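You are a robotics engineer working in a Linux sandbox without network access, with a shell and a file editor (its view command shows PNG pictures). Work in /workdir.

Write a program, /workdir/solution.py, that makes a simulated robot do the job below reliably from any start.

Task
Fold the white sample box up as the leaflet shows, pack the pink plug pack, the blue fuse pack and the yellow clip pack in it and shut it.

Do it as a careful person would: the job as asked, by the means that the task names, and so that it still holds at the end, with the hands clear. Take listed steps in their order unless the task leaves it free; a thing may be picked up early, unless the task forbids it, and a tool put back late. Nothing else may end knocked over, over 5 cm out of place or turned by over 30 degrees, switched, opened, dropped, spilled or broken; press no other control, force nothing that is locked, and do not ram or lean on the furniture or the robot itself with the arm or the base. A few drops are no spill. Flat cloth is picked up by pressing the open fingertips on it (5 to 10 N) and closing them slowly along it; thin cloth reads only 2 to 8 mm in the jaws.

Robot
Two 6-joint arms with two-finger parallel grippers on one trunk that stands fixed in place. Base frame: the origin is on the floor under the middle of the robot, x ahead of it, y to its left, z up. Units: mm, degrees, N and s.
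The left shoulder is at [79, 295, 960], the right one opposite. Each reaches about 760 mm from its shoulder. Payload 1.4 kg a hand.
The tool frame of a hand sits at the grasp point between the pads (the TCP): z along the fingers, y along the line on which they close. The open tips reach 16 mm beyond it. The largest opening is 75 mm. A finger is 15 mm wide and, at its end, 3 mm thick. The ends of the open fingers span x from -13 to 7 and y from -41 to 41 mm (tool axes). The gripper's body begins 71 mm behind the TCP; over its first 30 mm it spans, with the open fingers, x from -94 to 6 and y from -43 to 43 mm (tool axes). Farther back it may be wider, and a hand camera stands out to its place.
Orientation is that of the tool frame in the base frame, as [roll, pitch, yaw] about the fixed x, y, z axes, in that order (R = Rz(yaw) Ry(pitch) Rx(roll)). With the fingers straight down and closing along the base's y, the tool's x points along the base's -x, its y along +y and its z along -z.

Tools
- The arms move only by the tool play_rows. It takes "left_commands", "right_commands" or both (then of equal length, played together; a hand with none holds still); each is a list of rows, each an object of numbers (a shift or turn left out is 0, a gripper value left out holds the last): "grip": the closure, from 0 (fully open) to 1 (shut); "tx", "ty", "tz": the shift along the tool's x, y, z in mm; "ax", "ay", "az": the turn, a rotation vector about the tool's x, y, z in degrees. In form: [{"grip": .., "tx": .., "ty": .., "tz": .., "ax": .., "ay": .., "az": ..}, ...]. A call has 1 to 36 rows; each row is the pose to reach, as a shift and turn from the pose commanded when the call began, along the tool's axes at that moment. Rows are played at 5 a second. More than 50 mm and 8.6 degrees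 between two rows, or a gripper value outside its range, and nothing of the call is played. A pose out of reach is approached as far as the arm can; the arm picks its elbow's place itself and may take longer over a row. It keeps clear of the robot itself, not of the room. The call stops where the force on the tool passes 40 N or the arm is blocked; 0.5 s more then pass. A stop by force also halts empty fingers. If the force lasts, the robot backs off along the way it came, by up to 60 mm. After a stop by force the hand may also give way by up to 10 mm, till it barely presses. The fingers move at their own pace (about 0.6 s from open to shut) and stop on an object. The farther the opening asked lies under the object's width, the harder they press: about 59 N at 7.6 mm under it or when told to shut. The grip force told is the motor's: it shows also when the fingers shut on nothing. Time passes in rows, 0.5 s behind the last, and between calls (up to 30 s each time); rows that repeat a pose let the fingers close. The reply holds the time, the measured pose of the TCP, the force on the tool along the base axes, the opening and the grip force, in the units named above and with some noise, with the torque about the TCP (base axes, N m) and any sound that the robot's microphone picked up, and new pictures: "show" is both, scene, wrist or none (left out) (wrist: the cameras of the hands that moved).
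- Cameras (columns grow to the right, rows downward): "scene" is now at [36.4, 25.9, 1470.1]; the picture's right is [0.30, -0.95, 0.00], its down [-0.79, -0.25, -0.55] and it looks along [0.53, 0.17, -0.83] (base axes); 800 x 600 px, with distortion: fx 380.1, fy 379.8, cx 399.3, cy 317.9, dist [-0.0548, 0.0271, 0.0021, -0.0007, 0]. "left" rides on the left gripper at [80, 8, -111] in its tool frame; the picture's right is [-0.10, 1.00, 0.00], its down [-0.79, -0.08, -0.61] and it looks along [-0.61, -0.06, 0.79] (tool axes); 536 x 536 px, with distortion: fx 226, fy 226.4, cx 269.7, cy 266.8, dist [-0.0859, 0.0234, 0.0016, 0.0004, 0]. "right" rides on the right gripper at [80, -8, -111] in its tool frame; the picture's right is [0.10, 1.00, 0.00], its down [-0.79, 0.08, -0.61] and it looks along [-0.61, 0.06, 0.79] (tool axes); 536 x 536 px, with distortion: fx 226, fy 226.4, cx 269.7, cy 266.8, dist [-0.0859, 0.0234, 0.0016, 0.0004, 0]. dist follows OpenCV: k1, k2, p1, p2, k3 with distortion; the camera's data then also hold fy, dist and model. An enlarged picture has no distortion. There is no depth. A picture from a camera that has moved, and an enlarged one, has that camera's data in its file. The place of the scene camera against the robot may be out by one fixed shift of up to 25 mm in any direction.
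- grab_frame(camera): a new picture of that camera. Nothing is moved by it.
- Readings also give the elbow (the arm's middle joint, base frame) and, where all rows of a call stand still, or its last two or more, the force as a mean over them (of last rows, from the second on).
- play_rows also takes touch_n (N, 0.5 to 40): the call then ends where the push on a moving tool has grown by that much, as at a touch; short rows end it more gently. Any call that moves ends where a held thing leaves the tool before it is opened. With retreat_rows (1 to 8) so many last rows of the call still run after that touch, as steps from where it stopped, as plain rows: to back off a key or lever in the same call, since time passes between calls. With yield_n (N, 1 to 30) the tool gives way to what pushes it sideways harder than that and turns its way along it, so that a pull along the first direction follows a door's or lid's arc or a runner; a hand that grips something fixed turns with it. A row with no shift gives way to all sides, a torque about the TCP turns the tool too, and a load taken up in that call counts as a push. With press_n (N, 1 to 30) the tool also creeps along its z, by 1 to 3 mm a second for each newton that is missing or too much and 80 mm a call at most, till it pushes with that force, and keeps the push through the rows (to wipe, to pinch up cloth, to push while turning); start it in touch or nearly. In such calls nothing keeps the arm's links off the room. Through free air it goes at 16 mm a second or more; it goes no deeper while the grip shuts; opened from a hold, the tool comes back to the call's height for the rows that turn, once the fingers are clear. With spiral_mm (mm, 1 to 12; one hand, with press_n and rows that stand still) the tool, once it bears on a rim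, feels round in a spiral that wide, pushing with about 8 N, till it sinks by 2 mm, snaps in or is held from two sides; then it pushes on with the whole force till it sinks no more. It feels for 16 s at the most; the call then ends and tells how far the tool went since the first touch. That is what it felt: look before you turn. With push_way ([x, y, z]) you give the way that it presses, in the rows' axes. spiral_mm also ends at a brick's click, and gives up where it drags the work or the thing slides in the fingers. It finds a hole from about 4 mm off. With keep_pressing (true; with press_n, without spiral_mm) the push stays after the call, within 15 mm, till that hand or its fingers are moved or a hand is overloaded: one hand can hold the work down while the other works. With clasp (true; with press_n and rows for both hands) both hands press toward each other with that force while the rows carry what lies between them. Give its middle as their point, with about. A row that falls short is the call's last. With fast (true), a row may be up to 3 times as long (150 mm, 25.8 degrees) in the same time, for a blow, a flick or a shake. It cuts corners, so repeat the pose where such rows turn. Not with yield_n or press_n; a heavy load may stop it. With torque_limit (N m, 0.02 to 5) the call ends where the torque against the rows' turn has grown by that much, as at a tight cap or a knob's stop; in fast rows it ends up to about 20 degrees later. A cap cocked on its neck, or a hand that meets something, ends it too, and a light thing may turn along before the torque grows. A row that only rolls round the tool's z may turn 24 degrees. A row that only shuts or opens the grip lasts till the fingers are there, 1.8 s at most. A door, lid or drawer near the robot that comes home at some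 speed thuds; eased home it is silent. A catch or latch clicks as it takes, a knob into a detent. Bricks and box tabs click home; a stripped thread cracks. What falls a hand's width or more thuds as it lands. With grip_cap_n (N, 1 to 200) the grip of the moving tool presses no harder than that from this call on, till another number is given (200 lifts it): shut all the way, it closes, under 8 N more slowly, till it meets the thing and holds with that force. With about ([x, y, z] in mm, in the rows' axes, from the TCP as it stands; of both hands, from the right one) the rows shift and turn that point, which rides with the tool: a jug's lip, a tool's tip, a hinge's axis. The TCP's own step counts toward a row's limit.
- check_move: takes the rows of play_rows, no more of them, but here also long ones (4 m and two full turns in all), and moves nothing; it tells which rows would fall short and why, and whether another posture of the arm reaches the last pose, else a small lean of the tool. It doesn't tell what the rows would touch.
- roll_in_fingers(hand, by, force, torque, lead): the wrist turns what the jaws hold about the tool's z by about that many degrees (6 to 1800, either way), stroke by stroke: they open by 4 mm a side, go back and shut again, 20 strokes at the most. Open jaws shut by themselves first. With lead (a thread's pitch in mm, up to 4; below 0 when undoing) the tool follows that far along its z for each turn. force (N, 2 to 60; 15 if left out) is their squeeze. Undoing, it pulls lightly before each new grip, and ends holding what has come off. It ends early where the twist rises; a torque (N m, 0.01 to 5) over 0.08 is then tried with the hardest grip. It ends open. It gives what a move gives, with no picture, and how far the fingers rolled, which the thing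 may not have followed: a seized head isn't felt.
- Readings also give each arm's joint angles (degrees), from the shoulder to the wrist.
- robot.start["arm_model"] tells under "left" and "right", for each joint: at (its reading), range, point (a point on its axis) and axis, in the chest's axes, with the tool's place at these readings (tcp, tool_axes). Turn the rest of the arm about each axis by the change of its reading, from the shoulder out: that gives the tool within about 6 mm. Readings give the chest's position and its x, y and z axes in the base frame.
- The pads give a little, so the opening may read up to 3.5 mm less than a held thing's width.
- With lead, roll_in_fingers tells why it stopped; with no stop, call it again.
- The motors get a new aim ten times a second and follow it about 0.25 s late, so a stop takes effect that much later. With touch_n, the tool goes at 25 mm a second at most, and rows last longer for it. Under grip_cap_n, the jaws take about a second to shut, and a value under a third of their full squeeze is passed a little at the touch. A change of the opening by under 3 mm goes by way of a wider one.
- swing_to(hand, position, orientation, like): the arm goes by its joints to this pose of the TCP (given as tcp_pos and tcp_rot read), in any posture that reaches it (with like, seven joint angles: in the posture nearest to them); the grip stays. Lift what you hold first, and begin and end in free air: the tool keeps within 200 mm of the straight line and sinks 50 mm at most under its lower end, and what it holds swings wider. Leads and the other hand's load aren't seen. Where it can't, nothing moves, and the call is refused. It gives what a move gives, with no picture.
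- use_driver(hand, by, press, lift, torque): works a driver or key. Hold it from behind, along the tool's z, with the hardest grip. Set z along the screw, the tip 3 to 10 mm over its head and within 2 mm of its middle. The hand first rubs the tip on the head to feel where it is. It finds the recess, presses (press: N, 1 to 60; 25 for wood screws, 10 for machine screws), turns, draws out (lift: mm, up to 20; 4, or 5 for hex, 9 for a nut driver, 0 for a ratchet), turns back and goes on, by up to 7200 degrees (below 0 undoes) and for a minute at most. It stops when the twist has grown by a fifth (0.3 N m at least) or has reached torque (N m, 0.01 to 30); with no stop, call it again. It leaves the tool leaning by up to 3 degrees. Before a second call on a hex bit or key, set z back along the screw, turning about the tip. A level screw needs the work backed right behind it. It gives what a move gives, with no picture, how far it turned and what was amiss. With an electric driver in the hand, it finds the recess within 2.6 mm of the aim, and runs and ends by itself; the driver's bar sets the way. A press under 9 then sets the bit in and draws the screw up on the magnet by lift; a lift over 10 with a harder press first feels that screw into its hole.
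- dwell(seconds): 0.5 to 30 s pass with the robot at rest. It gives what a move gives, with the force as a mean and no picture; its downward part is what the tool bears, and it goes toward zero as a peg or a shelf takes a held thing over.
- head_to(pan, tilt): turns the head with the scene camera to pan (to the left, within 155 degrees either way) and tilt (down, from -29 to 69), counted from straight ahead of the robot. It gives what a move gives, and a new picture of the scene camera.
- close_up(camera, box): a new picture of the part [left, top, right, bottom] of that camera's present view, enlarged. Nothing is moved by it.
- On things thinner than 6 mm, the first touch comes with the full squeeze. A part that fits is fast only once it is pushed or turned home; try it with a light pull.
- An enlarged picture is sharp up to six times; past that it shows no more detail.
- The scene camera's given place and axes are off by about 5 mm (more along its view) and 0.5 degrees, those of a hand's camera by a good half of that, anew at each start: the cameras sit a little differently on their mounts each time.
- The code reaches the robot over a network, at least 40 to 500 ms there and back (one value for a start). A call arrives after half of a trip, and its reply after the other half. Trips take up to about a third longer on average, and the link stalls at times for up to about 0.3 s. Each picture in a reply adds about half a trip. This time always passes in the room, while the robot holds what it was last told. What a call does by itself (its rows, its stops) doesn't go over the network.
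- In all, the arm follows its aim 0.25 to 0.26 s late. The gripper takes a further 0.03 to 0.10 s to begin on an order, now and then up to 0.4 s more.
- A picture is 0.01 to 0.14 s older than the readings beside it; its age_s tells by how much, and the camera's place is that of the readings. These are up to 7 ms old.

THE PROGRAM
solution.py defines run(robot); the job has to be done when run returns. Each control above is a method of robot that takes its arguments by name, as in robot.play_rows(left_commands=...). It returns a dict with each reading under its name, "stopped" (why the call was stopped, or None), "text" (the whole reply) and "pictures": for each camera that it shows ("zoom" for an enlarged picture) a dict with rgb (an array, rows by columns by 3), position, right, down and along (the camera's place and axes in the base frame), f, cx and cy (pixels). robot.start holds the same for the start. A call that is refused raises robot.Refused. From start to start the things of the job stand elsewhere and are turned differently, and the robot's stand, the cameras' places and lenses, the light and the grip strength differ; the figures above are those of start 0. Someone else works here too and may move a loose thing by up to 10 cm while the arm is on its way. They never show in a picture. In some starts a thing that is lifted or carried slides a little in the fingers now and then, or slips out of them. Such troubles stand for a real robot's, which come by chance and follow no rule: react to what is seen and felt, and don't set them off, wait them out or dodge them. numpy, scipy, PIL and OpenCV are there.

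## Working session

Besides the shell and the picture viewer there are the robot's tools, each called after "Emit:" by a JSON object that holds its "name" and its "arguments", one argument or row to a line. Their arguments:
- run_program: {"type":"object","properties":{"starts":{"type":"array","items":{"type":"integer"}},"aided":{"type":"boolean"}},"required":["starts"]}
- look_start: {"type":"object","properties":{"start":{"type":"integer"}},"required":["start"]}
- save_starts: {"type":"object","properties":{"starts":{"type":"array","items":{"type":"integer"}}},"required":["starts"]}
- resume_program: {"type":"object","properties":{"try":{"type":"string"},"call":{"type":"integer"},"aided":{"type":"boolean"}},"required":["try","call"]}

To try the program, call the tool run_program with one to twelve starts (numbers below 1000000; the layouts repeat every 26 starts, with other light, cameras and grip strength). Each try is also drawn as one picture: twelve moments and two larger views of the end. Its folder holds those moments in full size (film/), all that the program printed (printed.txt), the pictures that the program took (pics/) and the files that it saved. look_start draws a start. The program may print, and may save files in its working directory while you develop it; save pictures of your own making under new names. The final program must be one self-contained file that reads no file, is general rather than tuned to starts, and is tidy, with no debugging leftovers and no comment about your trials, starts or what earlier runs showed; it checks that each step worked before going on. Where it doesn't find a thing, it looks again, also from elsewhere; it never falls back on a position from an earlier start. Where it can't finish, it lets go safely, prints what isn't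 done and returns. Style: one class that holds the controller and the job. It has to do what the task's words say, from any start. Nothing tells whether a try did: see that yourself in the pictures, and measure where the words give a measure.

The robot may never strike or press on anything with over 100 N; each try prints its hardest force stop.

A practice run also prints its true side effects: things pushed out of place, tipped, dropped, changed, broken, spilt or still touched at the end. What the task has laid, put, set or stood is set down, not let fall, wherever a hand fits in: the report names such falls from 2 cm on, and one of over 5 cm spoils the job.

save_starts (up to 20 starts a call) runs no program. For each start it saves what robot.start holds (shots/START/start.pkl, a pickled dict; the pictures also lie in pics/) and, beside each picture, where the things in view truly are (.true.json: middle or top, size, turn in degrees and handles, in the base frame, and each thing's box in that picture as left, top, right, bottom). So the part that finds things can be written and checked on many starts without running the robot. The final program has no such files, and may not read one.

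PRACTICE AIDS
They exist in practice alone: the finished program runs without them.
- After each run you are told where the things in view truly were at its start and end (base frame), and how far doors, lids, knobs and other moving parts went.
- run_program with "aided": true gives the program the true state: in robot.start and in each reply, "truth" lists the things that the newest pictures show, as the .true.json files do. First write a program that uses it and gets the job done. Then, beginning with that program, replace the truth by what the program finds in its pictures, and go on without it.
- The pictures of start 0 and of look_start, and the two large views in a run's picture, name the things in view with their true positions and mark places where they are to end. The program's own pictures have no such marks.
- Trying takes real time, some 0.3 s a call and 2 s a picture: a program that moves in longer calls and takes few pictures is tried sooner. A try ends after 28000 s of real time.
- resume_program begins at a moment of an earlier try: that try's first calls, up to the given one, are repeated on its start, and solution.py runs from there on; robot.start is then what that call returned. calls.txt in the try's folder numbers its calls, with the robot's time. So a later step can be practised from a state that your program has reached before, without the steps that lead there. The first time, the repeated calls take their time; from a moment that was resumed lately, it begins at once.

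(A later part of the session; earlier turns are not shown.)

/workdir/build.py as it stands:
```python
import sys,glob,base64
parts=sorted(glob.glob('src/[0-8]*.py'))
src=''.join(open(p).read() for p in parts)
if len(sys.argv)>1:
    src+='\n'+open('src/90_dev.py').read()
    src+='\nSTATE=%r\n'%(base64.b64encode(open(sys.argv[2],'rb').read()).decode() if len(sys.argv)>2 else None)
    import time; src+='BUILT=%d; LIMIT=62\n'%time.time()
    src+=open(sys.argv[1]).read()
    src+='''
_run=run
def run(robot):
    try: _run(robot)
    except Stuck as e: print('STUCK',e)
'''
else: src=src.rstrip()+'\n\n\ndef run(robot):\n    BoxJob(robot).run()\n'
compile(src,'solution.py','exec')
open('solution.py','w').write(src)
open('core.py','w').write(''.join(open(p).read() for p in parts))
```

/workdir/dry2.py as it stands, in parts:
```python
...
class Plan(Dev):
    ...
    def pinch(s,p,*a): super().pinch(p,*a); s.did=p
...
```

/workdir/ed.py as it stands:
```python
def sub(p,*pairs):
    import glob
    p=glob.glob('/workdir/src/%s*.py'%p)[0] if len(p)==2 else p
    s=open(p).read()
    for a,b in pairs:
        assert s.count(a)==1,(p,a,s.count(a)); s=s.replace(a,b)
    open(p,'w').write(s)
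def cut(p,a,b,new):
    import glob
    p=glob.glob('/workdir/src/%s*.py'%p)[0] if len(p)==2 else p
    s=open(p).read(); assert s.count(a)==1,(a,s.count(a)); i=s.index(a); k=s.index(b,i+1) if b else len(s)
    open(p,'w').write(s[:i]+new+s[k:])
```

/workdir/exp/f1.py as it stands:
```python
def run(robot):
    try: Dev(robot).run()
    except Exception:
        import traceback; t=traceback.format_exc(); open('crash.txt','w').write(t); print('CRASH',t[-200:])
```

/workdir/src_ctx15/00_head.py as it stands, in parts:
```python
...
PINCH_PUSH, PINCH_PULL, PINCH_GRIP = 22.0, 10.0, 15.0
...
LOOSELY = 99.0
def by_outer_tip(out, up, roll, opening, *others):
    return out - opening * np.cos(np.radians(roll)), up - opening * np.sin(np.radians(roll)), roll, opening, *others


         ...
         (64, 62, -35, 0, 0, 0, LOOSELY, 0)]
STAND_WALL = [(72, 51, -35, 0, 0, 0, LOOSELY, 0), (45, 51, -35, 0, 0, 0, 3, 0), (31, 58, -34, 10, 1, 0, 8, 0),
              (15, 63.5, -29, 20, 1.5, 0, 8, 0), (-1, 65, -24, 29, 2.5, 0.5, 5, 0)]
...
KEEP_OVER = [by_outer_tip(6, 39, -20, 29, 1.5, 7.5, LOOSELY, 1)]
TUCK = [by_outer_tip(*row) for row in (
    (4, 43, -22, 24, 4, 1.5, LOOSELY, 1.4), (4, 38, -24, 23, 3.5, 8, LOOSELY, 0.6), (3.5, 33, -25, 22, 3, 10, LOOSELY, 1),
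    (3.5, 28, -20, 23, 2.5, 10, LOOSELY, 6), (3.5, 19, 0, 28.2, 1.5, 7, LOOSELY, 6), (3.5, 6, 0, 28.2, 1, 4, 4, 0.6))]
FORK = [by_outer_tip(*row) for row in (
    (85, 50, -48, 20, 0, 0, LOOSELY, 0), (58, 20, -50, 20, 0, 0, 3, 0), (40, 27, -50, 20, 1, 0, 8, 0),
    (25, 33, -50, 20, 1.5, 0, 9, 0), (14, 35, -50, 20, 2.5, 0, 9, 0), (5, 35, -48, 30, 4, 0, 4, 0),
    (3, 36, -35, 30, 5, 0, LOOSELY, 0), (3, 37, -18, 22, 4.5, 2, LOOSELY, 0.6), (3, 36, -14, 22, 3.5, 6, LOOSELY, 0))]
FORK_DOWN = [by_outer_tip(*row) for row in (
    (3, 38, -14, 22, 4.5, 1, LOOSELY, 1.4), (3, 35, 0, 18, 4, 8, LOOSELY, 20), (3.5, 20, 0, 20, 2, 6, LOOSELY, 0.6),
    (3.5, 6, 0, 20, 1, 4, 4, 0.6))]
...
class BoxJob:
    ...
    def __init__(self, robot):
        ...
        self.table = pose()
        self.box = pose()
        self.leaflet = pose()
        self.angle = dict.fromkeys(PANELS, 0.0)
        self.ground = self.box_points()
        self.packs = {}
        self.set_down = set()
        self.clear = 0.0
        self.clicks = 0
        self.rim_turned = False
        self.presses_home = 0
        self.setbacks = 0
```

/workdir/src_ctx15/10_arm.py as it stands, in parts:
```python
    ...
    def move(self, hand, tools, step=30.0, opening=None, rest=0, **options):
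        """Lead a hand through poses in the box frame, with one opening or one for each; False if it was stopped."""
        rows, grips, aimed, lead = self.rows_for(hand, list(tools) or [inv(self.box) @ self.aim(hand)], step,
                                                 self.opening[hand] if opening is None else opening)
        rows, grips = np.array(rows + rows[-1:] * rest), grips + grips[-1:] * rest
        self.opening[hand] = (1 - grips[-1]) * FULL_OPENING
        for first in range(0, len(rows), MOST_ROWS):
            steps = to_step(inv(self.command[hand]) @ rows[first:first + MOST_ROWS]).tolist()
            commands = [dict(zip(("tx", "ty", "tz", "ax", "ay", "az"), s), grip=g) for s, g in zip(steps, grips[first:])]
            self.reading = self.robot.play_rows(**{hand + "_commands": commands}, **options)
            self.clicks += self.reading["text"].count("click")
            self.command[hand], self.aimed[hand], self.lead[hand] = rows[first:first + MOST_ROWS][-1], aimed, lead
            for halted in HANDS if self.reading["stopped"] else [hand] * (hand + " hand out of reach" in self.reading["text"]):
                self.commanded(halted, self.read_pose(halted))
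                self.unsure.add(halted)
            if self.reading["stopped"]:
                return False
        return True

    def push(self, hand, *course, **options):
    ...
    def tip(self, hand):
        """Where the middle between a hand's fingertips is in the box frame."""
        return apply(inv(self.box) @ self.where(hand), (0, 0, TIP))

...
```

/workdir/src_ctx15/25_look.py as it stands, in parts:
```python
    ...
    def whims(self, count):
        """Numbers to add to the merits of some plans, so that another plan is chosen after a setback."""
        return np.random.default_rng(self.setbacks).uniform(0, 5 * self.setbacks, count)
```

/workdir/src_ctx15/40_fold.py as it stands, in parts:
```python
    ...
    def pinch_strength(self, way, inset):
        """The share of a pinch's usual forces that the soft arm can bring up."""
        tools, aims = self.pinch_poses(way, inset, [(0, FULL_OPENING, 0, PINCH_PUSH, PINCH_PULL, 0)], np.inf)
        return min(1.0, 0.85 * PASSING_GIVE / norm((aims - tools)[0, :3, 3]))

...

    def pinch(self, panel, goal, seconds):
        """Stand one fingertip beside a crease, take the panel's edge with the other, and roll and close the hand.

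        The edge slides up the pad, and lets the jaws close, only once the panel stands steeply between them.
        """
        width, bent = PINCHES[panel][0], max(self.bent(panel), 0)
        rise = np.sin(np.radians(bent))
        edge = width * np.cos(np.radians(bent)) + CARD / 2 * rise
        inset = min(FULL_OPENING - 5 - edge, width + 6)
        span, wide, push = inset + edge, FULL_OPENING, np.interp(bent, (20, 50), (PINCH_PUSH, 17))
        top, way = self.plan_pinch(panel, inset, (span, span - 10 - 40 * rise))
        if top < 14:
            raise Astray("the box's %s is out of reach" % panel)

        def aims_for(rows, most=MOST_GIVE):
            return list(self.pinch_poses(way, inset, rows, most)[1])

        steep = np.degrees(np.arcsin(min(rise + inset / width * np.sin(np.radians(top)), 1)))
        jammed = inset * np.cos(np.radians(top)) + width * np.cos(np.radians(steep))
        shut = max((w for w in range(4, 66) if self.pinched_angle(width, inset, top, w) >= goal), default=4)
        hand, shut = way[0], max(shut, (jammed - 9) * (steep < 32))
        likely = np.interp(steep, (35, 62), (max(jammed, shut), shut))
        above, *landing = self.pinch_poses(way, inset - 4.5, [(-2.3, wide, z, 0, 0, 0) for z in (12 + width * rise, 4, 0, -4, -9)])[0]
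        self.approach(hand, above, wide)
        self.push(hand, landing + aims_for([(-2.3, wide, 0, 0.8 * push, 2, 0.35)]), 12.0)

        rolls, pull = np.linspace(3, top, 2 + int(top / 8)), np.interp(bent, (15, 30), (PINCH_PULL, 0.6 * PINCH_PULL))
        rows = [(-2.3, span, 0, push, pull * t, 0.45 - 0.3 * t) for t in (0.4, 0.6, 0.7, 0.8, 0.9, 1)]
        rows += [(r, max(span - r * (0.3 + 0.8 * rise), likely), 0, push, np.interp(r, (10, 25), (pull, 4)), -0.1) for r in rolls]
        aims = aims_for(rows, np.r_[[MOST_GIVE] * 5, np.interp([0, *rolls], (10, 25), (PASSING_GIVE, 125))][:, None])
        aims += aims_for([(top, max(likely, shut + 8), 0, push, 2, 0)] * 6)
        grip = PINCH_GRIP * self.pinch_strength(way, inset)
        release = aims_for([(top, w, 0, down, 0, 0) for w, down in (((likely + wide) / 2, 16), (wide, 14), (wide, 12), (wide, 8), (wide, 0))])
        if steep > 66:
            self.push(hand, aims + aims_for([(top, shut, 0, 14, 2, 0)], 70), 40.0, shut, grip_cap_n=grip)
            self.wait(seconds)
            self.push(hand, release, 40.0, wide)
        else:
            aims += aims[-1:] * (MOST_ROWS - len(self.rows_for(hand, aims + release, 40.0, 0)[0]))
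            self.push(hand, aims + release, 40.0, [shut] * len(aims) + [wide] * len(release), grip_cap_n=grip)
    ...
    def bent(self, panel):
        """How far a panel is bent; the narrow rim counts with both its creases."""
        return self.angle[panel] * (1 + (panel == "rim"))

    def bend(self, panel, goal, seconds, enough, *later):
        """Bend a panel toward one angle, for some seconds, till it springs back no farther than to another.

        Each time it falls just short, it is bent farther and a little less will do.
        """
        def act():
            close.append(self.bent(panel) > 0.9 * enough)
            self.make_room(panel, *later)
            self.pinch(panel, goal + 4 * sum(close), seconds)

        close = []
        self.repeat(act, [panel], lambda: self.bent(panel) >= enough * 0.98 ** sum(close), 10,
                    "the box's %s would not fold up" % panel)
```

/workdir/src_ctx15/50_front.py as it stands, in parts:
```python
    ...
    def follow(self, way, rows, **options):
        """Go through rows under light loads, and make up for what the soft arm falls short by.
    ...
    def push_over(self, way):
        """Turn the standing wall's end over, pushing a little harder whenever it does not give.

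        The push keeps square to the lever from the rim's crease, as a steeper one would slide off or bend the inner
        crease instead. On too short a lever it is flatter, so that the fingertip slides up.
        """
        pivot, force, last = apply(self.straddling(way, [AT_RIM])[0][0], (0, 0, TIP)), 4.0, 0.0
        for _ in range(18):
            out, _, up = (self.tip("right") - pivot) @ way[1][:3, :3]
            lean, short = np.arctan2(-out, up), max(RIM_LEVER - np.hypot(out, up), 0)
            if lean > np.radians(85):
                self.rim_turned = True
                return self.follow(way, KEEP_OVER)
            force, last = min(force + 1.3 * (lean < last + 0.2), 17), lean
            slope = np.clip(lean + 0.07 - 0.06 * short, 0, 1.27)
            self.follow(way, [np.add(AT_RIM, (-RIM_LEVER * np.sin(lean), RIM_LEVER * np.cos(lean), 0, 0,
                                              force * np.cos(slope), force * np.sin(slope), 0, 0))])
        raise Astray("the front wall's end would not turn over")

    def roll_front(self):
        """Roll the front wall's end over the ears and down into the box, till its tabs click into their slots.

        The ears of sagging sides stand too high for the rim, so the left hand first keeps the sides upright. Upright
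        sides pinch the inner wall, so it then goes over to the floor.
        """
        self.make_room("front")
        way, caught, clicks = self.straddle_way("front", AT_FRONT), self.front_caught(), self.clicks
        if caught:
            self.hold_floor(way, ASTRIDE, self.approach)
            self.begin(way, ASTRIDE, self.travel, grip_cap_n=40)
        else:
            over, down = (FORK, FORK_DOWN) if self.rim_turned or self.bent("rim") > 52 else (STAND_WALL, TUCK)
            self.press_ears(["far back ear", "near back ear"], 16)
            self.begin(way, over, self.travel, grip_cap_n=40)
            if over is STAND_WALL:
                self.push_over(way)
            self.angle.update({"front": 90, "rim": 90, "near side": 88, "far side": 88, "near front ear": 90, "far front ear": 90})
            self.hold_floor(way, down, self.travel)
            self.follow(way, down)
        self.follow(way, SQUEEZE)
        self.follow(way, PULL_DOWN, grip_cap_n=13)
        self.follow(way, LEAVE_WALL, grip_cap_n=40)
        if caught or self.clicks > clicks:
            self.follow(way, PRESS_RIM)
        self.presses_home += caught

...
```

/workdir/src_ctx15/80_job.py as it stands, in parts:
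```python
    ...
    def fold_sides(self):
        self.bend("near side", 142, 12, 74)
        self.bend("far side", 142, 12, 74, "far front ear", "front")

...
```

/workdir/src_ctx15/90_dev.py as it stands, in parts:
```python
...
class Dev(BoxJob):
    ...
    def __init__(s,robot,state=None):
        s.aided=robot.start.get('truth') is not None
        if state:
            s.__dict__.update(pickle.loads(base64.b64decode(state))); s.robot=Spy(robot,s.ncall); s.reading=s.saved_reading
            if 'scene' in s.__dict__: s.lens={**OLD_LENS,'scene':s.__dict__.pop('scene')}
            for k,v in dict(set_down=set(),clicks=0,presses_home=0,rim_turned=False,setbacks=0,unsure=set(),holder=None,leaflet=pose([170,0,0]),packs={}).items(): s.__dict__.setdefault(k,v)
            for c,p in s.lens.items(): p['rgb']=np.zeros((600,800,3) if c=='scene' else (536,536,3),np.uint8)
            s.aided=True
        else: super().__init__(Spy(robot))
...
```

```bash
cd /workdir && cat > /tmp/e.py <<'E'
from ed import *
cut('00','STAND_WALL = [','TUCK = [','''STAND_WALL = [(70, 44.5, -35, 0, 0, 0, LOOSELY, 0), (42, 44.5, -35, 0, 0, 0, 3, 0), (29.5, 51, -34, 10, 1, 0, 8, 0),
              (15.5, 56.5, -29, 18, 1.5, 0, 8, 0), (1.5, 58.5, -24, 24, 2.5, 0.5, 5, 0)]
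AT_RIM, RIM_LEVER, RIM_PUSH = (2.8, 43.5, -22, 24, 0, 0, LOOSELY, 0), 15.0, 16.0
KEEP_OVER = [by_outer_tip(6, 39, -20, 24, 2.3, 9, LOOSELY, 1)]
''')
sub('00',("        self.clicks = 0\n","        self.clicks = 0\n        self.stops = 0\n"))
sub('10',("""            if self.reading["stopped"]:
                return False
        return True""","""            if self.reading["stopped"]:
                self.stops += 1
                return False
        return True"""))
cut('50','        for _ in range(18):','            self.follow(way, [np.add(AT_RIM','''        for _ in range(20):
            out, _, up = (self.tip("right") - pivot) @ way[1][:3, :3]
            lean, short = np.arctan2(-out, up), max(RIM_LEVER - np.hypot(out, up), 0)
            stalled = lean < last + 0.2
            if lean > np.radians(60 if stalled and force == RIM_PUSH else 100):
                self.rim_turned = True
                return self.follow(way, KEEP_OVER)
            force, last = min(force + 1.5 * stalled, RIM_PUSH), lean
            slope = np.clip(lean + 0.07 - 0.06 * short, 0, np.arccos(2.2 / force))
''')
sub('50',("""            over, down = (FORK, FORK_DOWN) if self.rim_turned or self.bent("rim") > 52 else (STAND_WALL, TUCK)
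""","""            drop = np.interp(self.bent("rim"), (18, 28), (0, 3))
            over, down = [(out, up - drop, *rest) for out, up, *rest in STAND_WALL], TUCK
            if self.rim_turned or self.bent("rim") > 52:
                over, down = FORK, FORK_DOWN
"""),("if over is STAND_WALL:","if down is TUCK:"))
sub('40',("def pinch(self, panel, goal, seconds):","def pinch(self, panel, goal, seconds, vigour):"),
 ("FULL_OPENING, np.interp(bent, (20, 50), (PINCH_PUSH, 17))","FULL_OPENING, vigour * np.interp(bent, (20, 50), (PINCH_PUSH, 17))"),
 ("        rolls, pull = np.linspace(3, top, 2 + int(top / 8)), np.interp(bent, (15, 30), (PINCH_PULL, 0.6 * PINCH_PULL))\n",
  "        rolls, pull = np.linspace(3, top, 2 + int(top / 8)), vigour * PINCH_PULL * np.interp(bent, (15, 30), (1, 0.6))\n"),
 ("grip = PINCH_GRIP * self.pinch_strength(way, inset)","grip = PINCH_GRIP * min(vigour, self.pinch_strength(way, inset))"),
 ("        Each time it falls just short, it is bent farther and a little less will do.\n",
  "        When it falls just short a little less will do, and from the second time on it is bent farther. After each stop\n        by force the hand pushes less.\n"),
 ("self.pinch(panel, goal + 4 * sum(close), seconds)","self.pinch(panel, goal + 4 * sum(close[:-1]), seconds, max(0.9 ** (self.stops - stops), 0.7))"),
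 ("        close = []\n","        close, stops = [], self.stops\n"),
 ("sum(close), 10,","sum(close), 16,"))
sub('25',("uniform(0, 5 * self.setbacks, count)","uniform(0, min(5 * self.setbacks, 25), count)"))
sub('80',('"near side", 142','"near side", 144'),('"far side", 142','"far side", 144'))
sub('90',("clicks=0,","clicks=0,stops=0,"))
E
PYTHONPATH=$PYTHONPATH:. python3 /tmp/e.py && python3 build.py exp/f1.py; time OMP_NUM_THREADS=1 OPENBLAS_NUM_THREADS=1 python3 dry2.py 0 12 2>&1 | tail -20 | cut -c1-200
```

```text
0: NS43 (NS top22 l0) FS-11 SLIDE[-36, -105, 0] >20 FS20 FBE57 NBE51 FFE39 NFE37 rim46 front12 tilt8 front12 tilt8 NW52 FW39 flap172 lid-9 SLIDE[0, -30, 0] >20 p3l b-5l y3l tilt24 tilt-32 tilt24 tilt-
12: NS52 FS3 FBE41 NBE63 FFE7 NFE38 rim31 front-6 SLIDE[-12, -15, 12] >15 tilt32 front15 tilt32 NW73 FW74 flap155 lid2 p10l b2l y-4l tilt32 tilt-8 tilt32 tilt-8 || end [496. 128.  13.] edge+113 25s si
real	0m28.399s
user	0m50.690s
sys	0m1.996s
```

```bash
cd /workdir && ./b f1 - - 2>&1 | tail -3 | cut -c1-200
```

```text
The box is folded, packed and shut.
dry ok 26s
```

Emit:
{"name": "run_program", "arguments": {
  "starts": [83,104,105,106,107,108,110,111,112,113,114,115],
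  "aided": true
}}

```text
start 83: the program ran to its end; ended at 1997 s after 969 calls; force stops 0; side effects: none; picture: runs/078_start83/film.png
truly, at the start (base frame, mm): white sample box middle [423.0, 189.0, 751.0], turned 12.0 degrees; pink plug pack middle [380.0, -50.0, 759.0], turned -110.0 degrees; white sample box inside top [422.0, 190.0, 753.0], turned 12.0 degrees; blue fuse pack middle [460.0, -130.0, 759.0], turned 178.0 degrees; yellow clip pack middle [494.0, -60.0, 759.0], turned -109.0 degrees; blue trial plug middle [405.0, -215.0, 794.0], turned -90.0 degrees; white sample box left side middle [331.0, 170.0, 751.0], turned to -0.0 degrees (shut 90.0, open 0.0); white sample box left front ear middle [349.0, 86.0, 751.0], turned to -0.0 degrees (shut 90.0, open 0.0); red trial plug middle [405.0, -280.0, 794.0], turned -90.0 degrees; white sample box left back ear middle [315.0, 251.0, 751.0], turned to 0.0 degrees (shut 90.0, open 0.0); white sample box front wall middle [439.0, 107.0, 751.0], turned to -0.0 degrees (shut 90.0, open 0.0); white sample box wall top middle [444.0, 83.0, 751.0], turned to -0.0 degrees (shut 90.0, open 0.0); white sample box inner wall middle [449.0, 59.0, 751.0], turned to 0.0 degrees (shut 90.0, open 0.0); white twin adaptor middle [507.0, -250.0, 786.0], turned -90.0 degrees; white sample box back wall middle [406.0, 270.0, 751.0], turned to -0.0 degrees (shut 90.0, open 0.0); white sample box left lid wing middle [308.0, 332.0, 751.0], turned to 0.0 degrees (shut 90.0, open 0.0)
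truly, at the end (base frame, mm): white sample box middle [402.0, 199.0, 751.0], turned 17.0 degrees; pink plug pack middle [380.0, -50.0, 759.0], turned -110.0 degrees; white sample box inside top [401.0, 200.0, 753.0], turned 17.0 degrees; blue fuse pack middle [460.0, -130.0, 759.0], turned 178.0 degrees; yellow clip pack middle [494.0, -60.0, 759.0], turned -109.0 degrees; white sample box lid flap middle [331.0, 422.0, 752.0], turned to 0.0 degrees (shut 90.0, open 0.0); white sample box lid middle [353.0, 352.0, 752.0], turned to -0.0 degrees (shut 90.0, open 0.0); orange pilot light middle [390.0, -440.0, 789.0], turned -90.0 degrees; white sample box left lid wing middle [273.0, 330.0, 751.0], turned to -0.0 degrees (shut 90.0, open 0.0); white sample box right lid wing middle [431.0, 380.0, 752.0], turned to 0.0 degrees (shut 90.0, open 0.0); white sample box left back ear middle [335.0, 239.0, 777.0], turned to 88.6 degrees (shut 90.0, open 0.0); white sample box back wall middle [377.0, 278.0, 751.0], turned to 0.0 degrees (shut 90.0, open 0.0); white sample box right back ear middle [434.0, 266.0, 777.0], turned to 98.5 degrees (shut 90.0, open 0.0); red trial plug middle [405.0, -280.0, 794.0], turned -90.0 degrees; white sample box left side middle [330.0, 176.0, 773.0], turned to 79.4 degrees (shut 90.0, open 0.0); white sample box right side middle [473.0, 221.0, 773.0], turned to 80.7 degrees (shut 90.0, open 0.0)
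truly, parts that move: white sample box left side turns from 90 (shut) to 0 (open) degrees: -0 at the start, -0 to 132.9 on the way, 79.4 at the end; white sample box left front ear turns from 90 (shut) to 0 (open) degrees: -0 at the start, -0 to 145.2 on the way, 85.7 at the end; white sample box left back ear turns from 90 (shut) to 0 (open) degrees: 0 at the start, 0 to 156.1 on the way, 88.6 at the end; white sample box front wall turns from 90 (shut) to 0 (open) degrees: -0 at the start, -0 to 90.8 on the way, 52.3 at the end; white sample box wall top turns from 90 (shut) to 0 (open) degrees: -0 at the start, -1.3 to 61.1 on the way, 33.3 at the end; white sample box inner wall turns from 90 (shut) to 0 (open) degrees: 0 at the start, 0 to 127.4 on the way, 74.4 at the end; white sample box back wall turns from 90 (shut) to 0 (open) degrees: -0 at the start, -0.4 to 1.1 on the way, 0 at the end; white sample box left lid wing turns from 90 (shut) to 0 (open) degrees: 0 at the start, 0 to 0 on the way, -0 at the end
Broke an attempt off: the left hand was stopped
Broke an attempt off: something was in the right hand's way
Parking again: the right hand was stopped
FRONT FAILED
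Stopped: the box's front wall would not lock. Not done: locking the front wall, folding the lid's wings and flap, packing, shutting the box.

start 104: the program ran to its end; ended at 1780 s after 773 calls; force stops 1, the hardest at 40 N; side effects: none; picture: runs/078_start104/film.png
truly, at the start (base frame, mm): white sample box middle [509.0, 208.0, 751.0], turned -24.0 degrees; pink plug pack middle [416.0, -76.0, 759.0], turned 49.0 degrees; white sample box inside top [510.0, 209.0, 753.0], turned -24.0 degrees; blue fuse pack middle [567.0, -78.0, 759.0], turned 167.0 degrees; yellow clip pack middle [564.0, -9.0, 759.0], turned -68.0 degrees; blue trial plug middle [455.0, -165.0, 794.0], turned -90.0 degrees; red trial plug middle [455.0, -230.0, 794.0], turned -90.0 degrees; white sample box left front ear middle [389.0, 168.0, 751.0], turned to -0.0 degrees (shut 90.0, open 0.0); white sample box inner wall middle [455.0, 86.0, 751.0], turned to 0.0 degrees (shut 90.0, open 0.0); white sample box left side middle [424.0, 246.0, 751.0], turned to -0.0 degrees (shut 90.0, open 0.0); white twin adaptor middle [557.0, -200.0, 786.0], turned -90.0 degrees; white sample box wall top middle [465.0, 109.0, 751.0], turned to -0.0 degrees (shut 90.0, open 0.0); white sample box front wall middle [475.0, 132.0, 751.0], turned to -0.0 degrees (shut 90.0, open 0.0); white sample box left back ear middle [458.0, 321.0, 751.0], turned to 0.0 degrees (shut 90.0, open 0.0); white sample box right front ear middle [559.0, 92.0, 751.0], turned to -0.0 degrees (shut 90.0, open 0.0); orange pilot light middle [440.0, -390.0, 789.0], turned -90.0 degrees
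truly, at the end (base frame, mm): white sample box middle [399.0, 130.0, 751.0], turned -20.0 degrees; orange pilot light middle [440.0, -390.0, 789.0], turned -90.0 degrees; white sample box left back ear middle [373.0, 201.0, 773.0], turned to 90.7 degrees (shut 90.0, open 0.0); white sample box back wall middle [420.0, 189.0, 773.0], turned to 87.1 degrees (shut 90.0, open 0.0); white sample box left lid wing middle [338.0, 156.0, 780.0], turned to 94.4 degrees (shut 90.0, open 0.0); white sample box left side middle [331.0, 154.0, 773.0], turned to 88.9 degrees (shut 90.0, open 0.0); white sample box lid middle [401.0, 137.0, 796.0], turned to 91.3 degrees (shut 90.0, open 0.0); red trial plug middle [455.0, -230.0, 794.0], turned -90.0 degrees; pin fit test work board middle [510.0, -390.0, 765.0], turned -90.0 degrees; white sample box left front ear middle [337.0, 90.0, 774.0], turned to 89.5 degrees (shut 90.0, open 0.0); white sample box wall top middle [379.0, 75.0, 795.0], turned to 85.6 degrees (shut 90.0, open 0.0); white sample box lid flap middle [382.0, 83.0, 781.0], turned to 87.9 degrees (shut 90.0, open 0.0); pin fit tester middle [558.0, -390.0, 780.0], turned -90.0 degrees; white sample box inner wall middle [380.0, 79.0, 774.0], turned to 93.4 degrees (shut 90.0, open 0.0); white sample box right side middle [467.0, 106.0, 773.0], turned to 88.9 degrees (shut 90.0, open 0.0); blue trial plug middle [455.0, -165.0, 794.0], turned -90.0 degrees
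truly, parts that move: white sample box left front ear turns from 90 (shut) to 0 (open) degrees: -0 at the start, -0.4 to 139.5 on the way, 89.5 at the end; white sample box inner wall turns from 90 (shut) to 0 (open) degrees: 0 at the start, 0 to 110.4 on the way, 93.4 at the end; white sample box left side turns from 90 (shut) to 0 (open) degrees: -0 at the start, -0 to 132.1 on the way, 88.9 at the end; white sample box wall top turns from 90 (shut) to 0 (open) degrees: -0 at the start, -0 to 97.4 on the way, 85.6 at the end; white sample box front wall turns from 90 (shut) to 0 (open) degrees: -0 at the start, -0 to 90.7 on the way, 89.3 at the end; white sample box left back ear turns from 90 (shut) to 0 (open) degrees: 0 at the start, -0.1 to 157 on the way, 90.7 at the end; white sample box right front ear turns from 90 (shut) to 0 (open) degrees: -0 at the start, -0 to 141.6 on the way, 89.5 at the end; white sample box left lid wing turns from 90 (shut) to 0 (open) degrees: 0 at the start, 0 to 159.3 on the way, 94.4 at the end
Broke an attempt off: the left hand was stopped
The box is folded, packed and shut.

start 105: the program ran to its end; ended at 1639 s after 825 calls; force stops 1, the hardest at 40 N; side effects: none; picture: runs/078_start105/film.png
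truly, at the start (base frame, mm): white sample box middle [523.0, 91.0, 751.0], turned 6.0 degrees; pink plug pack middle [409.0, -108.0, 759.0], turned -138.0 degrees; white sample box inside top [523.0, 93.0, 753.0], turned 6.0 degrees; blue fuse pack middle [497.0, -134.0, 759.0], turned -69.0 degrees; yellow clip pack middle [582.0, -147.0, 759.0], turned -74.0 degrees; white sample box left side middle [430.0, 82.0, 751.0], turned to 0.0 degrees (shut 90.0, open 0.0); white sample box left back ear middle [422.0, 164.0, 751.0], turned to 0.0 degrees (shut 90.0, open 0.0); blue trial plug middle [455.0, -265.0, 794.0], turned -90.0 degrees; white sample box left front ear middle [439.0, -3.0, 751.0], turned to -0.0 degrees (shut 90.0, open 0.0); white sample box left lid wing middle [423.0, 246.0, 752.0], turned to 0.0 degrees (shut 90.0, open 0.0); red trial plug middle [455.0, -330.0, 794.0], turned -90.0 degrees; white sample box back wall middle [514.0, 174.0, 751.0], turned to 0.0 degrees (shut 90.0, open 0.0); white sample box front wall middle [532.0, 9.0, 751.0], turned to 0.0 degrees (shut 90.0, open 0.0); white sample box wall top middle [534.0, -16.0, 751.0], turned to -0.0 degrees (shut 90.0, open 0.0); white sample box lid middle [506.0, 252.0, 752.0], turned to 0.0 degrees (shut 90.0, open 0.0); white sample box inner wall middle [537.0, -41.0, 751.0], turned to -0.0 degrees (shut 90.0, open 0.0)
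truly, at the end (base frame, mm): white sample box middle [465.0, 81.0, 751.0], turned 17.0 degrees; white sample box inside top [465.0, 82.0, 753.0], turned 17.0 degrees; orange pilot light middle [440.0, -490.0, 789.0], turned -90.0 degrees; red trial plug middle [455.0, -330.0, 794.0], turned -90.0 degrees; blue trial plug middle [455.0, -265.0, 794.0], turned -90.0 degrees; white sample box back wall middle [446.0, 140.0, 773.0], turned to 87.3 degrees (shut 90.0, open 0.0); white sample box left back ear middle [403.0, 122.0, 773.0], turned to 89.6 degrees (shut 90.0, open 0.0); pin fit test work board middle [510.0, -490.0, 765.0], turned -90.0 degrees; pin fit tester middle [558.0, -490.0, 780.0], turned -90.0 degrees; white sample box lid middle [463.0, 87.0, 791.0], turned to 96.0 degrees (shut 90.0, open 0.0); white twin adaptor middle [557.0, -300.0, 786.0], turned -90.0 degrees; white sample box left lid wing middle [401.0, 66.0, 775.0], turned to 94.2 degrees (shut 90.0, open 0.0); white sample box left side middle [397.0, 59.0, 773.0], turned to 89.8 degrees (shut 90.0, open 0.0); white sample box right side middle [533.0, 102.0, 773.0], turned to 89.8 degrees (shut 90.0, open 0.0)
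truly, parts that move: white sample box left side turns from 90 (shut) to 0 (open) degrees: 0 at the start, 0 to 133.6 on the way, 89.8 at the end; white sample box left back ear turns from 90 (shut) to 0 (open) degrees: 0 at the start, -0.2 to 160.8 on the way, 89.6 at the end; white sample box left front ear turns from 90 (shut) to 0 (open) degrees: -0 at the start, -0.1 to 145.8 on the way, 89.5 at the end; white sample box left lid wing turns from 90 (shut) to 0 (open) degrees: 0 at the start, 0 to 160.3 on the way, 94.2 at the end; white sample box back wall turns from 90 (shut) to 0 (open) degrees: 0 at the start, -0.5 to 90.7 on the way, 87.3 at the end; white sample box front wall turns from 90 (shut) to 0 (open) degrees: 0 at the start, -0.1 to 90.7 on the way, 89.3 at the end; white sample box wall top turns from 90 (shut) to 0 (open) degrees: -0 at the start, -0 to 99 on the way, 85.1 at the end; white sample box lid turns from 90 (shut) to 0 (open) degrees: 0 at the start, -0.3 to 96.1 on the way, 96 at the end
Broke an attempt off: the left hand was stopped
Broke an attempt off: the right hand was stopped
The box is folded, packed and shut.

start 106: the program ran to its end; ended at 1622 s after 921 calls; force stops 0; side effects: none; picture: runs/078_start106/film.png
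truly, at the start (base frame, mm): white sample box middle [438.0, 37.0, 751.0], turned 9.0 degrees; pink plug pack middle [345.0, -156.0, 759.0], turned 70.0 degrees; white sample box inside top [438.0, 38.0, 753.0], turned 9.0 degrees; blue fuse pack middle [428.0, -179.0, 759.0], turned -174.0 degrees; yellow clip pack middle [502.0, -196.0, 759.0], turned -112.0 degrees; white sample box left side middle [346.0, 22.0, 751.0], turned to 0.0 degrees (shut 90.0, open 0.0); blue trial plug middle [405.0, -315.0, 794.0], turned -90.0 degrees; white sample box left back ear middle [333.0, 103.0, 751.0], turned to 0.0 degrees (shut 90.0, open 0.0); white sample box left front ear middle [360.0, -63.0, 751.0], turned to -0.0 degrees (shut 90.0, open 0.0); red trial plug middle [405.0, -380.0, 794.0], turned -90.0 degrees; white sample box left lid wing middle [330.0, 185.0, 751.0], turned to 0.0 degrees (shut 90.0, open 0.0); white sample box back wall middle [425.0, 119.0, 751.0], turned to -0.0 degrees (shut 90.0, open 0.0); white sample box front wall middle [452.0, -46.0, 751.0], turned to -0.0 degrees (shut 90.0, open 0.0); white sample box wall top middle [456.0, -70.0, 751.0], turned to -0.0 degrees (shut 90.0, open 0.0); white twin adaptor middle [507.0, -350.0, 786.0], turned -90.0 degrees; white sample box inner wall middle [460.0, -94.0, 751.0], turned to 0.0 degrees (shut 90.0, open 0.0)
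truly, at the end (base frame, mm): white sample box middle [435.0, 45.0, 751.0], turned 12.0 degrees; white sample box inside top [435.0, 47.0, 753.0], turned 12.0 degrees; red trial plug middle [405.0, -380.0, 794.0], turned -90.0 degrees; orange pilot light middle [390.0, -540.0, 789.0], turned -90.0 degrees; blue trial plug middle [405.0, -315.0, 794.0], turned -90.0 degrees; pin fit test work board middle [460.0, -540.0, 765.0], turned -90.0 degrees; white twin adaptor middle [507.0, -350.0, 786.0], turned -90.0 degrees; pin fit tester middle [508.0, -540.0, 780.0], turned -90.0 degrees; white sample box back wall middle [423.0, 107.0, 773.0], turned to 87.2 degrees (shut 90.0, open 0.0); white sample box left back ear middle [377.0, 93.0, 773.0], turned to 89.4 degrees (shut 90.0, open 0.0); white sample box lid middle [434.0, 52.0, 793.0], turned to 94.3 degrees (shut 90.0, open 0.0); white sample box left lid wing middle [370.0, 37.0, 777.0], turned to 94.6 degrees (shut 90.0, open 0.0)
truly, parts that move: white sample box left side turns from 90 (shut) to 0 (open) degrees: 0 at the start, 0 to 129.4 on the way, 89.4 at the end; white sample box left back ear turns from 90 (shut) to 0 (open) degrees: 0 at the start, 0 to 156.2 on the way, 89.4 at the end; white sample box left front ear turns from 90 (shut) to 0 (open) degrees: -0 at the start, -0.1 to 146.7 on the way, 89.5 at the end; white sample box left lid wing turns from 90 (shut) to 0 (open) degrees: 0 at the start, 0 to 160.3 on the way, 94.6 at the end; white sample box back wall turns from 90 (shut) to 0 (open) degrees: -0 at the start, -0.3 to 90.7 on the way, 87.2 at the end; white sample box front wall turns from 90 (shut) to 0 (open) degrees: -0 at the start, -0 to 90.7 on the way, 89.3 at the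 end; white sample box wall top turns from 90 (shut) to 0 (open) degrees: -0 at the start, -1 to 97.8 on the way, 87.7 at the end; white sample box inner wall turns from 90 (shut) to 0 (open) degrees: 0 at the start, 0 to 108.4 on the way, 91.4 at the end
Broke an attempt off: the right hand was stopped
Broke an attempt off: the arms were stopped
Parking again: the right hand was stopped
Broke an attempt off: the arms were stopped
Broke an attempt off: the pink plug pack is not where it was
The box is folded, packed and shut.

start 107: the program ran to its end; ended at 2933 s after 1469 calls; force stops 0; side effects: none; picture: runs/078_start107/film.png
truly, at the start (base frame, mm): white sample box middle [494.0, 110.0, 751.0], turned 20.0 degrees; pink plug pack middle [465.0, -152.0, 759.0], turned -113.0 degrees; white sample box inside top [493.0, 112.0, 753.0], turned 20.0 degrees; blue fuse pack middle [382.0, -93.0, 759.0], turned -161.0 degrees; yellow clip pack middle [562.0, -111.0, 759.0], turned -81.0 degrees; blue trial plug middle [455.0, -265.0, 794.0], turned -90.0 degrees; white sample box left front ear middle [436.0, -2.0, 751.0], turned to -0.0 degrees (shut 90.0, open 0.0); white sample box left back ear middle [378.0, 156.0, 751.0], turned to 0.0 degrees (shut 90.0, open 0.0); red trial plug middle [455.0, -330.0, 794.0], turned -90.0 degrees; white sample box left side middle [406.0, 79.0, 751.0], turned to 0.0 degrees (shut 90.0, open 0.0); white sample box left lid wing middle [360.0, 236.0, 751.0], turned to 0.0 degrees (shut 90.0, open 0.0); white sample box back wall middle [465.0, 189.0, 751.0], turned to -0.0 degrees (shut 90.0, open 0.0); white sample box inner wall middle [539.0, -14.0, 751.0], turned to 0.0 degrees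 (shut 90.0, open 0.0); white twin adaptor middle [557.0, -300.0, 786.0], turned -90.0 degrees; white sample box wall top middle [531.0, 9.0, 751.0], turned to -0.0 degrees (shut 90.0, open 0.0); white sample box front wall middle [522.0, 32.0, 751.0], turned to -0.0 degrees (shut 90.0, open 0.0)
truly, at the end (base frame, mm): white sample box middle [480.0, 73.0, 751.0], turned 19.0 degrees; pink plug pack middle [448.0, 85.0, 762.0], turned -162.0 degrees; white sample box inside top [480.0, 74.0, 753.0], turned 19.0 degrees; blue fuse pack middle [459.0, 43.0, 762.0], turned -160.0 degrees; yellow clip pack middle [512.0, 88.0, 762.0], turned -69.0 degrees; orange pilot light middle [440.0, -490.0, 789.0], turned -90.0 degrees; red trial plug middle [455.0, -330.0, 794.0], turned -90.0 degrees; white sample box lid flap middle [464.0, 121.0, 907.0], turned to 28.2 degrees (shut 90.0, open 0.0); white sample box lid middle [455.0, 144.0, 840.0], turned to 52.6 degrees (shut 90.0, open 0.0); blue trial plug middle [455.0, -265.0, 794.0], turned -90.0 degrees; white sample box left lid wing middle [398.0, 107.0, 839.0], turned to 92.3 degrees (shut 90.0, open 0.0); white sample box right lid wing middle [523.0, 151.0, 839.0], turned to 95.2 degrees (shut 90.0, open 0.0); white sample box back wall middle [455.0, 144.0, 768.0], turned to 51.1 degrees (shut 90.0, open 0.0); pin fit test work board middle [510.0, -490.0, 765.0], turned -90.0 degrees; white sample box left back ear middle [416.0, 113.0, 773.0], turned to 88.7 degrees (shut 90.0, open 0.0); pin fit tester middle [558.0, -490.0, 780.0], turned -90.0 degrees
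truly, parts that move: white sample box left front ear turns from 90 (shut) to 0 (open) degrees: -0 at the start, -0.9 to 151 on the way, 89.6 at the end; white sample box left back ear turns from 90 (shut) to 0 (open) degrees: 0 at the start, -0.9 to 155.1 on the way, 88.7 at the end; white sample box left side turns from 90 (shut) to 0 (open) degrees: 0 at the start, 0 to 134.6 on the way, 88.7 at the end; white sample box left lid wing turns from 90 (shut) to 0 (open) degrees: 0 at the start, 0 to 158.7 on the way, 92.3 at the end; white sample box back wall turns from 90 (shut) to 0 (open) degrees: -0 at the start, -0.4 to 90.7 on the way, 51.1 at the end; white sample box inner wall turns from 90 (shut) to 0 (open) degrees: 0 at the start, 0 to 111 on the way, 96.5 at the end; white sample box wall top turns from 90 (shut) to 0 (open) degrees: -0 at the start, -0 to 98.4 on the way, 82.5 at the end; white sample box front wall turns from 90 (shut) to 0 (open) degrees: -0 at the start, -0 to 91.2 on the way, 89.4 at the end
Broke an attempt off: the right hand was stopped
Broke an attempt off: something was in the right hand's way
Broke an attempt off: the arms were stopped
Broke an attempt off: something was in the right hand's way
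Broke an attempt off: a wing of the lid has caught on a side
Broke an attempt off: something was in the left hand's way
Broke an attempt off: a wing of the lid has caught on a side
Broke an attempt off: a wing of the lid has caught on a side
Stopped: the lid would not stay shut. Not done: shutting the box.

start 108: the program ran to its end; ended at 1628 s after 714 calls; force stops 0; side effects: none; picture: runs/078_start108/film.png
truly, at the start (base frame, mm): white sample box middle [448.0, 196.0, 751.0], turned 16.0 degrees; pink plug pack middle [422.0, -119.0, 759.0], turned -90.0 degrees; white sample box inside top [447.0, 197.0, 753.0], turned 16.0 degrees; blue fuse pack middle [515.0, -10.0, 759.0], turned -71.0 degrees; yellow clip pack middle [415.0, -15.0, 759.0], turned -84.0 degrees; blue trial plug middle [405.0, -215.0, 794.0], turned -90.0 degrees; red trial plug middle [405.0, -280.0, 794.0], turned -90.0 degrees; white sample box left side middle [358.0, 170.0, 751.0], turned to -0.0 degrees (shut 90.0, open 0.0); white sample box left back ear middle [336.0, 250.0, 751.0], turned to 0.0 degrees (shut 90.0, open 0.0); white twin adaptor middle [507.0, -250.0, 786.0], turned -90.0 degrees; white sample box left front ear middle [381.0, 88.0, 751.0], turned to -0.0 degrees (shut 90.0, open 0.0); white sample box left lid wing middle [323.0, 331.0, 751.0], turned to 0.0 degrees (shut 90.0, open 0.0); white sample box inner wall middle [484.0, 68.0, 751.0], turned to 0.0 degrees (shut 90.0, open 0.0); white sample box back wall middle [425.0, 276.0, 751.0], turned to -0.0 degrees (shut 90.0, open 0.0); white sample box wall top middle [477.0, 92.0, 751.0], turned to -0.0 degrees (shut 90.0, open 0.0); white sample box front wall middle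 [470.0, 115.0, 751.0], turned to -0.0 degrees (shut 90.0, open 0.0)
truly, at the end (base frame, mm): white sample box middle [406.0, 180.0, 751.0], turned 24.0 degrees; white sample box inside top [405.0, 182.0, 753.0], turned 24.0 degrees; orange pilot light middle [390.0, -440.0, 789.0], turned -90.0 degrees; white sample box back wall middle [380.0, 237.0, 773.0], turned to 87.2 degrees (shut 90.0, open 0.0); white sample box left back ear middle [339.0, 214.0, 773.0], turned to 89.4 degrees (shut 90.0, open 0.0); red trial plug middle [405.0, -280.0, 794.0], turned -90.0 degrees; white sample box lid middle [403.0, 187.0, 793.0], turned to 94.1 degrees (shut 90.0, open 0.0); white sample box left lid wing middle [343.0, 157.0, 777.0], turned to 92.5 degrees (shut 90.0, open 0.0); white sample box right side middle [471.0, 210.0, 773.0], turned to 89.4 degrees (shut 90.0, open 0.0); pin fit test work board middle [460.0, -440.0, 765.0], turned -90.0 degrees; white sample box left side middle [340.0, 151.0, 773.0], turned to 89.4 degrees (shut 90.0, open 0.0); blue trial plug middle [405.0, -215.0, 794.0], turned -90.0 degrees; pin fit tester middle [508.0, -440.0, 780.0], turned -90.0 degrees; white sample box wall top middle [430.0, 127.0, 795.0], turned to 84.8 degrees (shut 90.0, open 0.0); white sample box lid flap middle [426.0, 134.0, 775.0], turned to 85.4 degrees (shut 90.0, open 0.0); white sample box inner wall middle [428.0, 130.0, 774.0], turned to 94.2 degrees (shut 90.0, open 0.0)
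truly, parts that move: white sample box left side turns from 90 (shut) to 0 (open) degrees: -0 at the start, -0 to 131.8 on the way, 89.4 at the end; white sample box left back ear turns from 90 (shut) to 0 (open) degrees: 0 at the start, 0 to 153.6 on the way, 89.4 at the end; white sample box left front ear turns from 90 (shut) to 0 (open) degrees: -0 at the start, -0 to 145.3 on the way, 89.5 at the end; white sample box left lid wing turns from 90 (shut) to 0 (open) degrees: 0 at the start, 0 to 157.2 on the way, 92.5 at the end; white sample box inner wall turns from 90 (shut) to 0 (open) degrees: 0 at the start, 0 to 109.9 on the way, 94.2 at the end; white sample box back wall turns from 90 (shut) to 0 (open) degrees: -0 at the start, -0.3 to 90.7 on the way, 87.2 at the end; white sample box wall top turns from 90 (shut) to 0 (open) degrees: -0 at the start, -0 to 98.9 on the way, 84.8 at the end; white sample box front wall turns from 90 (shut) to 0 (open) degrees: -0 at the start, -0.1 to 90.7 on the way, 89.3 at the end
Broke an attempt off: the left hand was stopped
The box is folded, packed and shut.

start 110: the program ran to its end; ended at 1531 s after 771 calls; force stops 1, the hardest at 40 N; side effects: none; picture: runs/078_start110/film.png
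truly, at the start (base frame, mm): white sample box middle [481.0, 126.0, 751.0], turned -21.0 degrees; pink plug pack middle [459.0, -168.0, 759.0], turned -96.0 degrees; white sample box inside top [482.0, 128.0, 753.0], turned -21.0 degrees; blue fuse pack middle [565.0, -115.0, 759.0], turned -118.0 degrees; yellow clip pack middle [398.0, -67.0, 759.0], turned 91.0 degrees; white sample box left front ear middle [364.0, 80.0, 751.0], turned to -0.0 degrees (shut 90.0, open 0.0); orange pilot light middle [440.0, -490.0, 789.0], turned -90.0 degrees; white sample box left side middle [394.0, 160.0, 751.0], turned to -0.0 degrees (shut 90.0, open 0.0); white sample box front wall middle [451.0, 48.0, 751.0], turned to -0.0 degrees (shut 90.0, open 0.0); white sample box wall top middle [443.0, 25.0, 751.0], turned to -0.0 degrees (shut 90.0, open 0.0); red trial plug middle [455.0, -330.0, 794.0], turned -90.0 degrees; white sample box left back ear middle [424.0, 237.0, 751.0], turned to 0.0 degrees (shut 90.0, open 0.0); white sample box inner wall middle [434.0, 2.0, 751.0], turned to 0.0 degrees (shut 90.0, open 0.0); white sample box back wall middle [511.0, 204.0, 751.0], turned to -0.0 degrees (shut 90.0, open 0.0); blue trial plug middle [455.0, -265.0, 794.0], turned -90.0 degrees; pin fit test work board middle [510.0, -490.0, 765.0], turned -90.0 degrees
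truly, at the end (base frame, mm): white sample box middle [411.0, 133.0, 751.0], turned -12.0 degrees; white sample box inside top [412.0, 135.0, 753.0], turned -12.0 degrees; orange pilot light middle [440.0, -490.0, 789.0], turned -90.0 degrees; white sample box left back ear middle [378.0, 201.0, 773.0], turned to 89.3 degrees (shut 90.0, open 0.0); red trial plug middle [455.0, -330.0, 794.0], turned -90.0 degrees; white sample box back wall middle [425.0, 195.0, 773.0], turned to 87.0 degrees (shut 90.0, open 0.0); white sample box left lid wing middle [349.0, 151.0, 780.0], turned to 97.1 degrees (shut 90.0, open 0.0); white sample box left side middle [341.0, 149.0, 773.0], turned to 89.0 degrees (shut 90.0, open 0.0); blue trial plug middle [455.0, -265.0, 794.0], turned -90.0 degrees; white sample box lid middle [413.0, 140.0, 795.0], turned to 92.2 degrees (shut 90.0, open 0.0); pin fit test work board middle [510.0, -490.0, 765.0], turned -90.0 degrees; white sample box left front ear middle [355.0, 86.0, 773.0], turned to 89.5 degrees (shut 90.0, open 0.0); white sample box wall top middle [399.0, 76.0, 795.0], turned to 87.5 degrees (shut 90.0, open 0.0); white sample box lid flap middle [400.0, 84.0, 779.0], turned to 87.1 degrees (shut 90.0, open 0.0); white sample box right side middle [481.0, 118.0, 773.0], turned to 89.0 degrees (shut 90.0, open 0.0); white sample box inner wall middle [399.0, 80.0, 774.0], turned to 91.6 degrees (shut 90.0, open 0.0)
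truly, parts that move: white sample box left front ear turns from 90 (shut) to 0 (open) degrees: -0 at the start, -0 to 141.9 on the way, 89.5 at the end; white sample box left side turns from 90 (shut) to 0 (open) degrees: -0 at the start, -0 to 132.7 on the way, 89 at the end; white sample box front wall turns from 90 (shut) to 0 (open) degrees: -0 at the start, -0 to 90.7 on the way, 89.3 at the end; white sample box wall top turns from 90 (shut) to 0 (open) degrees: -0 at the start, -0 to 98 on the way, 87.5 at the end; white sample box left back ear turns from 90 (shut) to 0 (open) degrees: 0 at the start, 0 to 159.4 on the way, 89.3 at the end; white sample box inner wall turns from 90 (shut) to 0 (open) degrees: 0 at the start, 0 to 110.6 on the way, 91.6 at the end; white sample box back wall turns from 90 (shut) to 0 (open) degrees: -0 at the start, -0.2 to 90.7 on the way, 87 at the end; white sample box left lid wing turns from 90 (shut) to 0 (open) degrees: 0 at the start, 0 to 164.3 on the way, 97.1 at the end
Broke an attempt off: the right hand was stopped
Broke an attempt off: the pink plug pack is not where it was
The box is folded, packed and shut.

start 111: the program ran to its end; ended at 1334 s after 721 calls; force stops 1, the hardest at 40 N; side effects: none; picture: runs/078_start111/film.png
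truly, at the start (base frame, mm): white sample box middle [458.0, 43.0, 751.0], turned -5.0 degrees; pink plug pack middle [357.0, -225.0, 759.0], turned -95.0 degrees; white sample box inside top [458.0, 44.0, 753.0], turned -5.0 degrees; blue fuse pack middle [452.0, -289.0, 759.0], turned 8.0 degrees; yellow clip pack middle [484.0, -187.0, 759.0], turned -68.0 degrees; blue trial plug middle [405.0, -365.0, 794.0], turned -90.0 degrees; red trial plug middle [405.0, -430.0, 794.0], turned -90.0 degrees; white twin adaptor middle [507.0, -400.0, 786.0], turned -90.0 degrees; white sample box left side middle [365.0, 50.0, 751.0], turned to -0.0 degrees (shut 90.0, open 0.0); white sample box left front ear middle [358.0, -35.0, 751.0], turned to -0.0 degrees (shut 90.0, open 0.0); white sample box left back ear middle [372.0, 133.0, 751.0], turned to 0.0 degrees (shut 90.0, open 0.0); white sample box inner wall middle [447.0, -90.0, 751.0], turned to 0.0 degrees (shut 90.0, open 0.0); white sample box front wall middle [451.0, -40.0, 751.0], turned to -0.0 degrees (shut 90.0, open 0.0); white sample box wall top middle [449.0, -65.0, 751.0], turned to -0.0 degrees (shut 90.0, open 0.0); white sample box left lid wing middle [389.0, 213.0, 751.0], turned to 0.0 degrees (shut 90.0, open 0.0); white sample box back wall middle [465.0, 126.0, 751.0], turned to -0.0 degrees (shut 90.0, open 0.0)
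truly, at the end (base frame, mm): white sample box middle [436.0, 37.0, 751.0], turned -5.0 degrees; white sample box inside top [436.0, 39.0, 753.0], turned -5.0 degrees; red trial plug middle [405.0, -430.0, 794.0], turned -90.0 degrees; blue trial plug middle [405.0, -365.0, 794.0], turned -90.0 degrees; orange pilot light middle [390.0, -590.0, 789.0], turned -90.0 degrees; white twin adaptor middle [507.0, -400.0, 786.0], turned -90.0 degrees; pin fit test work board middle [460.0, -590.0, 765.0], turned -90.0 degrees; white sample box left back ear middle [394.0, 100.0, 773.0], turned to 89.5 degrees (shut 90.0, open 0.0); pin fit tester middle [508.0, -590.0, 780.0], turned -90.0 degrees; white sample box back wall middle [442.0, 100.0, 773.0], turned to 87.2 degrees (shut 90.0, open 0.0); white sample box left lid wing middle [371.0, 48.0, 777.0], turned to 95.7 degrees (shut 90.0, open 0.0); white sample box left side middle [364.0, 44.0, 773.0], turned to 89.3 degrees (shut 90.0, open 0.0); white sample box lid middle [437.0, 44.0, 793.0], turned to 94.1 degrees (shut 90.0, open 0.0)
truly, parts that move: white sample box left side turns from 90 (shut) to 0 (open) degrees: -0 at the start, -0 to 134.8 on the way, 89.3 at the end; white sample box left front ear turns from 90 (shut) to 0 (open) degrees: -0 at the start, -1.1 to 139.8 on the way, 89.5 at the end; white sample box left back ear turns from 90 (shut) to 0 (open) degrees: 0 at the start, -1.1 to 156.4 on the way, 89.5 at the end; white sample box inner wall turns from 90 (shut) to 0 (open) degrees: 0 at the start, 0 to 106.7 on the way, 90.8 at the end; white sample box front wall turns from 90 (shut) to 0 (open) degrees: -0 at the start, -0 to 90.7 on the way, 89.3 at the end; white sample box wall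 top turns from 90 (shut) to 0 (open) degrees: -0 at the start, -0 to 98 on the way, 88.2 at the end; white sample box left lid wing turns from 90 (shut) to 0 (open) degrees: 0 at the start, 0 to 162.6 on the way, 95.7 at the end; white sample box back wall turns from 90 (shut) to 0 (open) degrees: -0 at the start, -0.3 to 90.6 on the way, 87.2 at the end
Broke an attempt off: the left hand was stopped
Broke an attempt off: the pink plug pack is not where it was
The box is folded, packed and shut.

start 112: the program ran to its end; ended at 1489 s after 667 calls; force stops 0; side effects: none; picture: runs/078_start112/film.png
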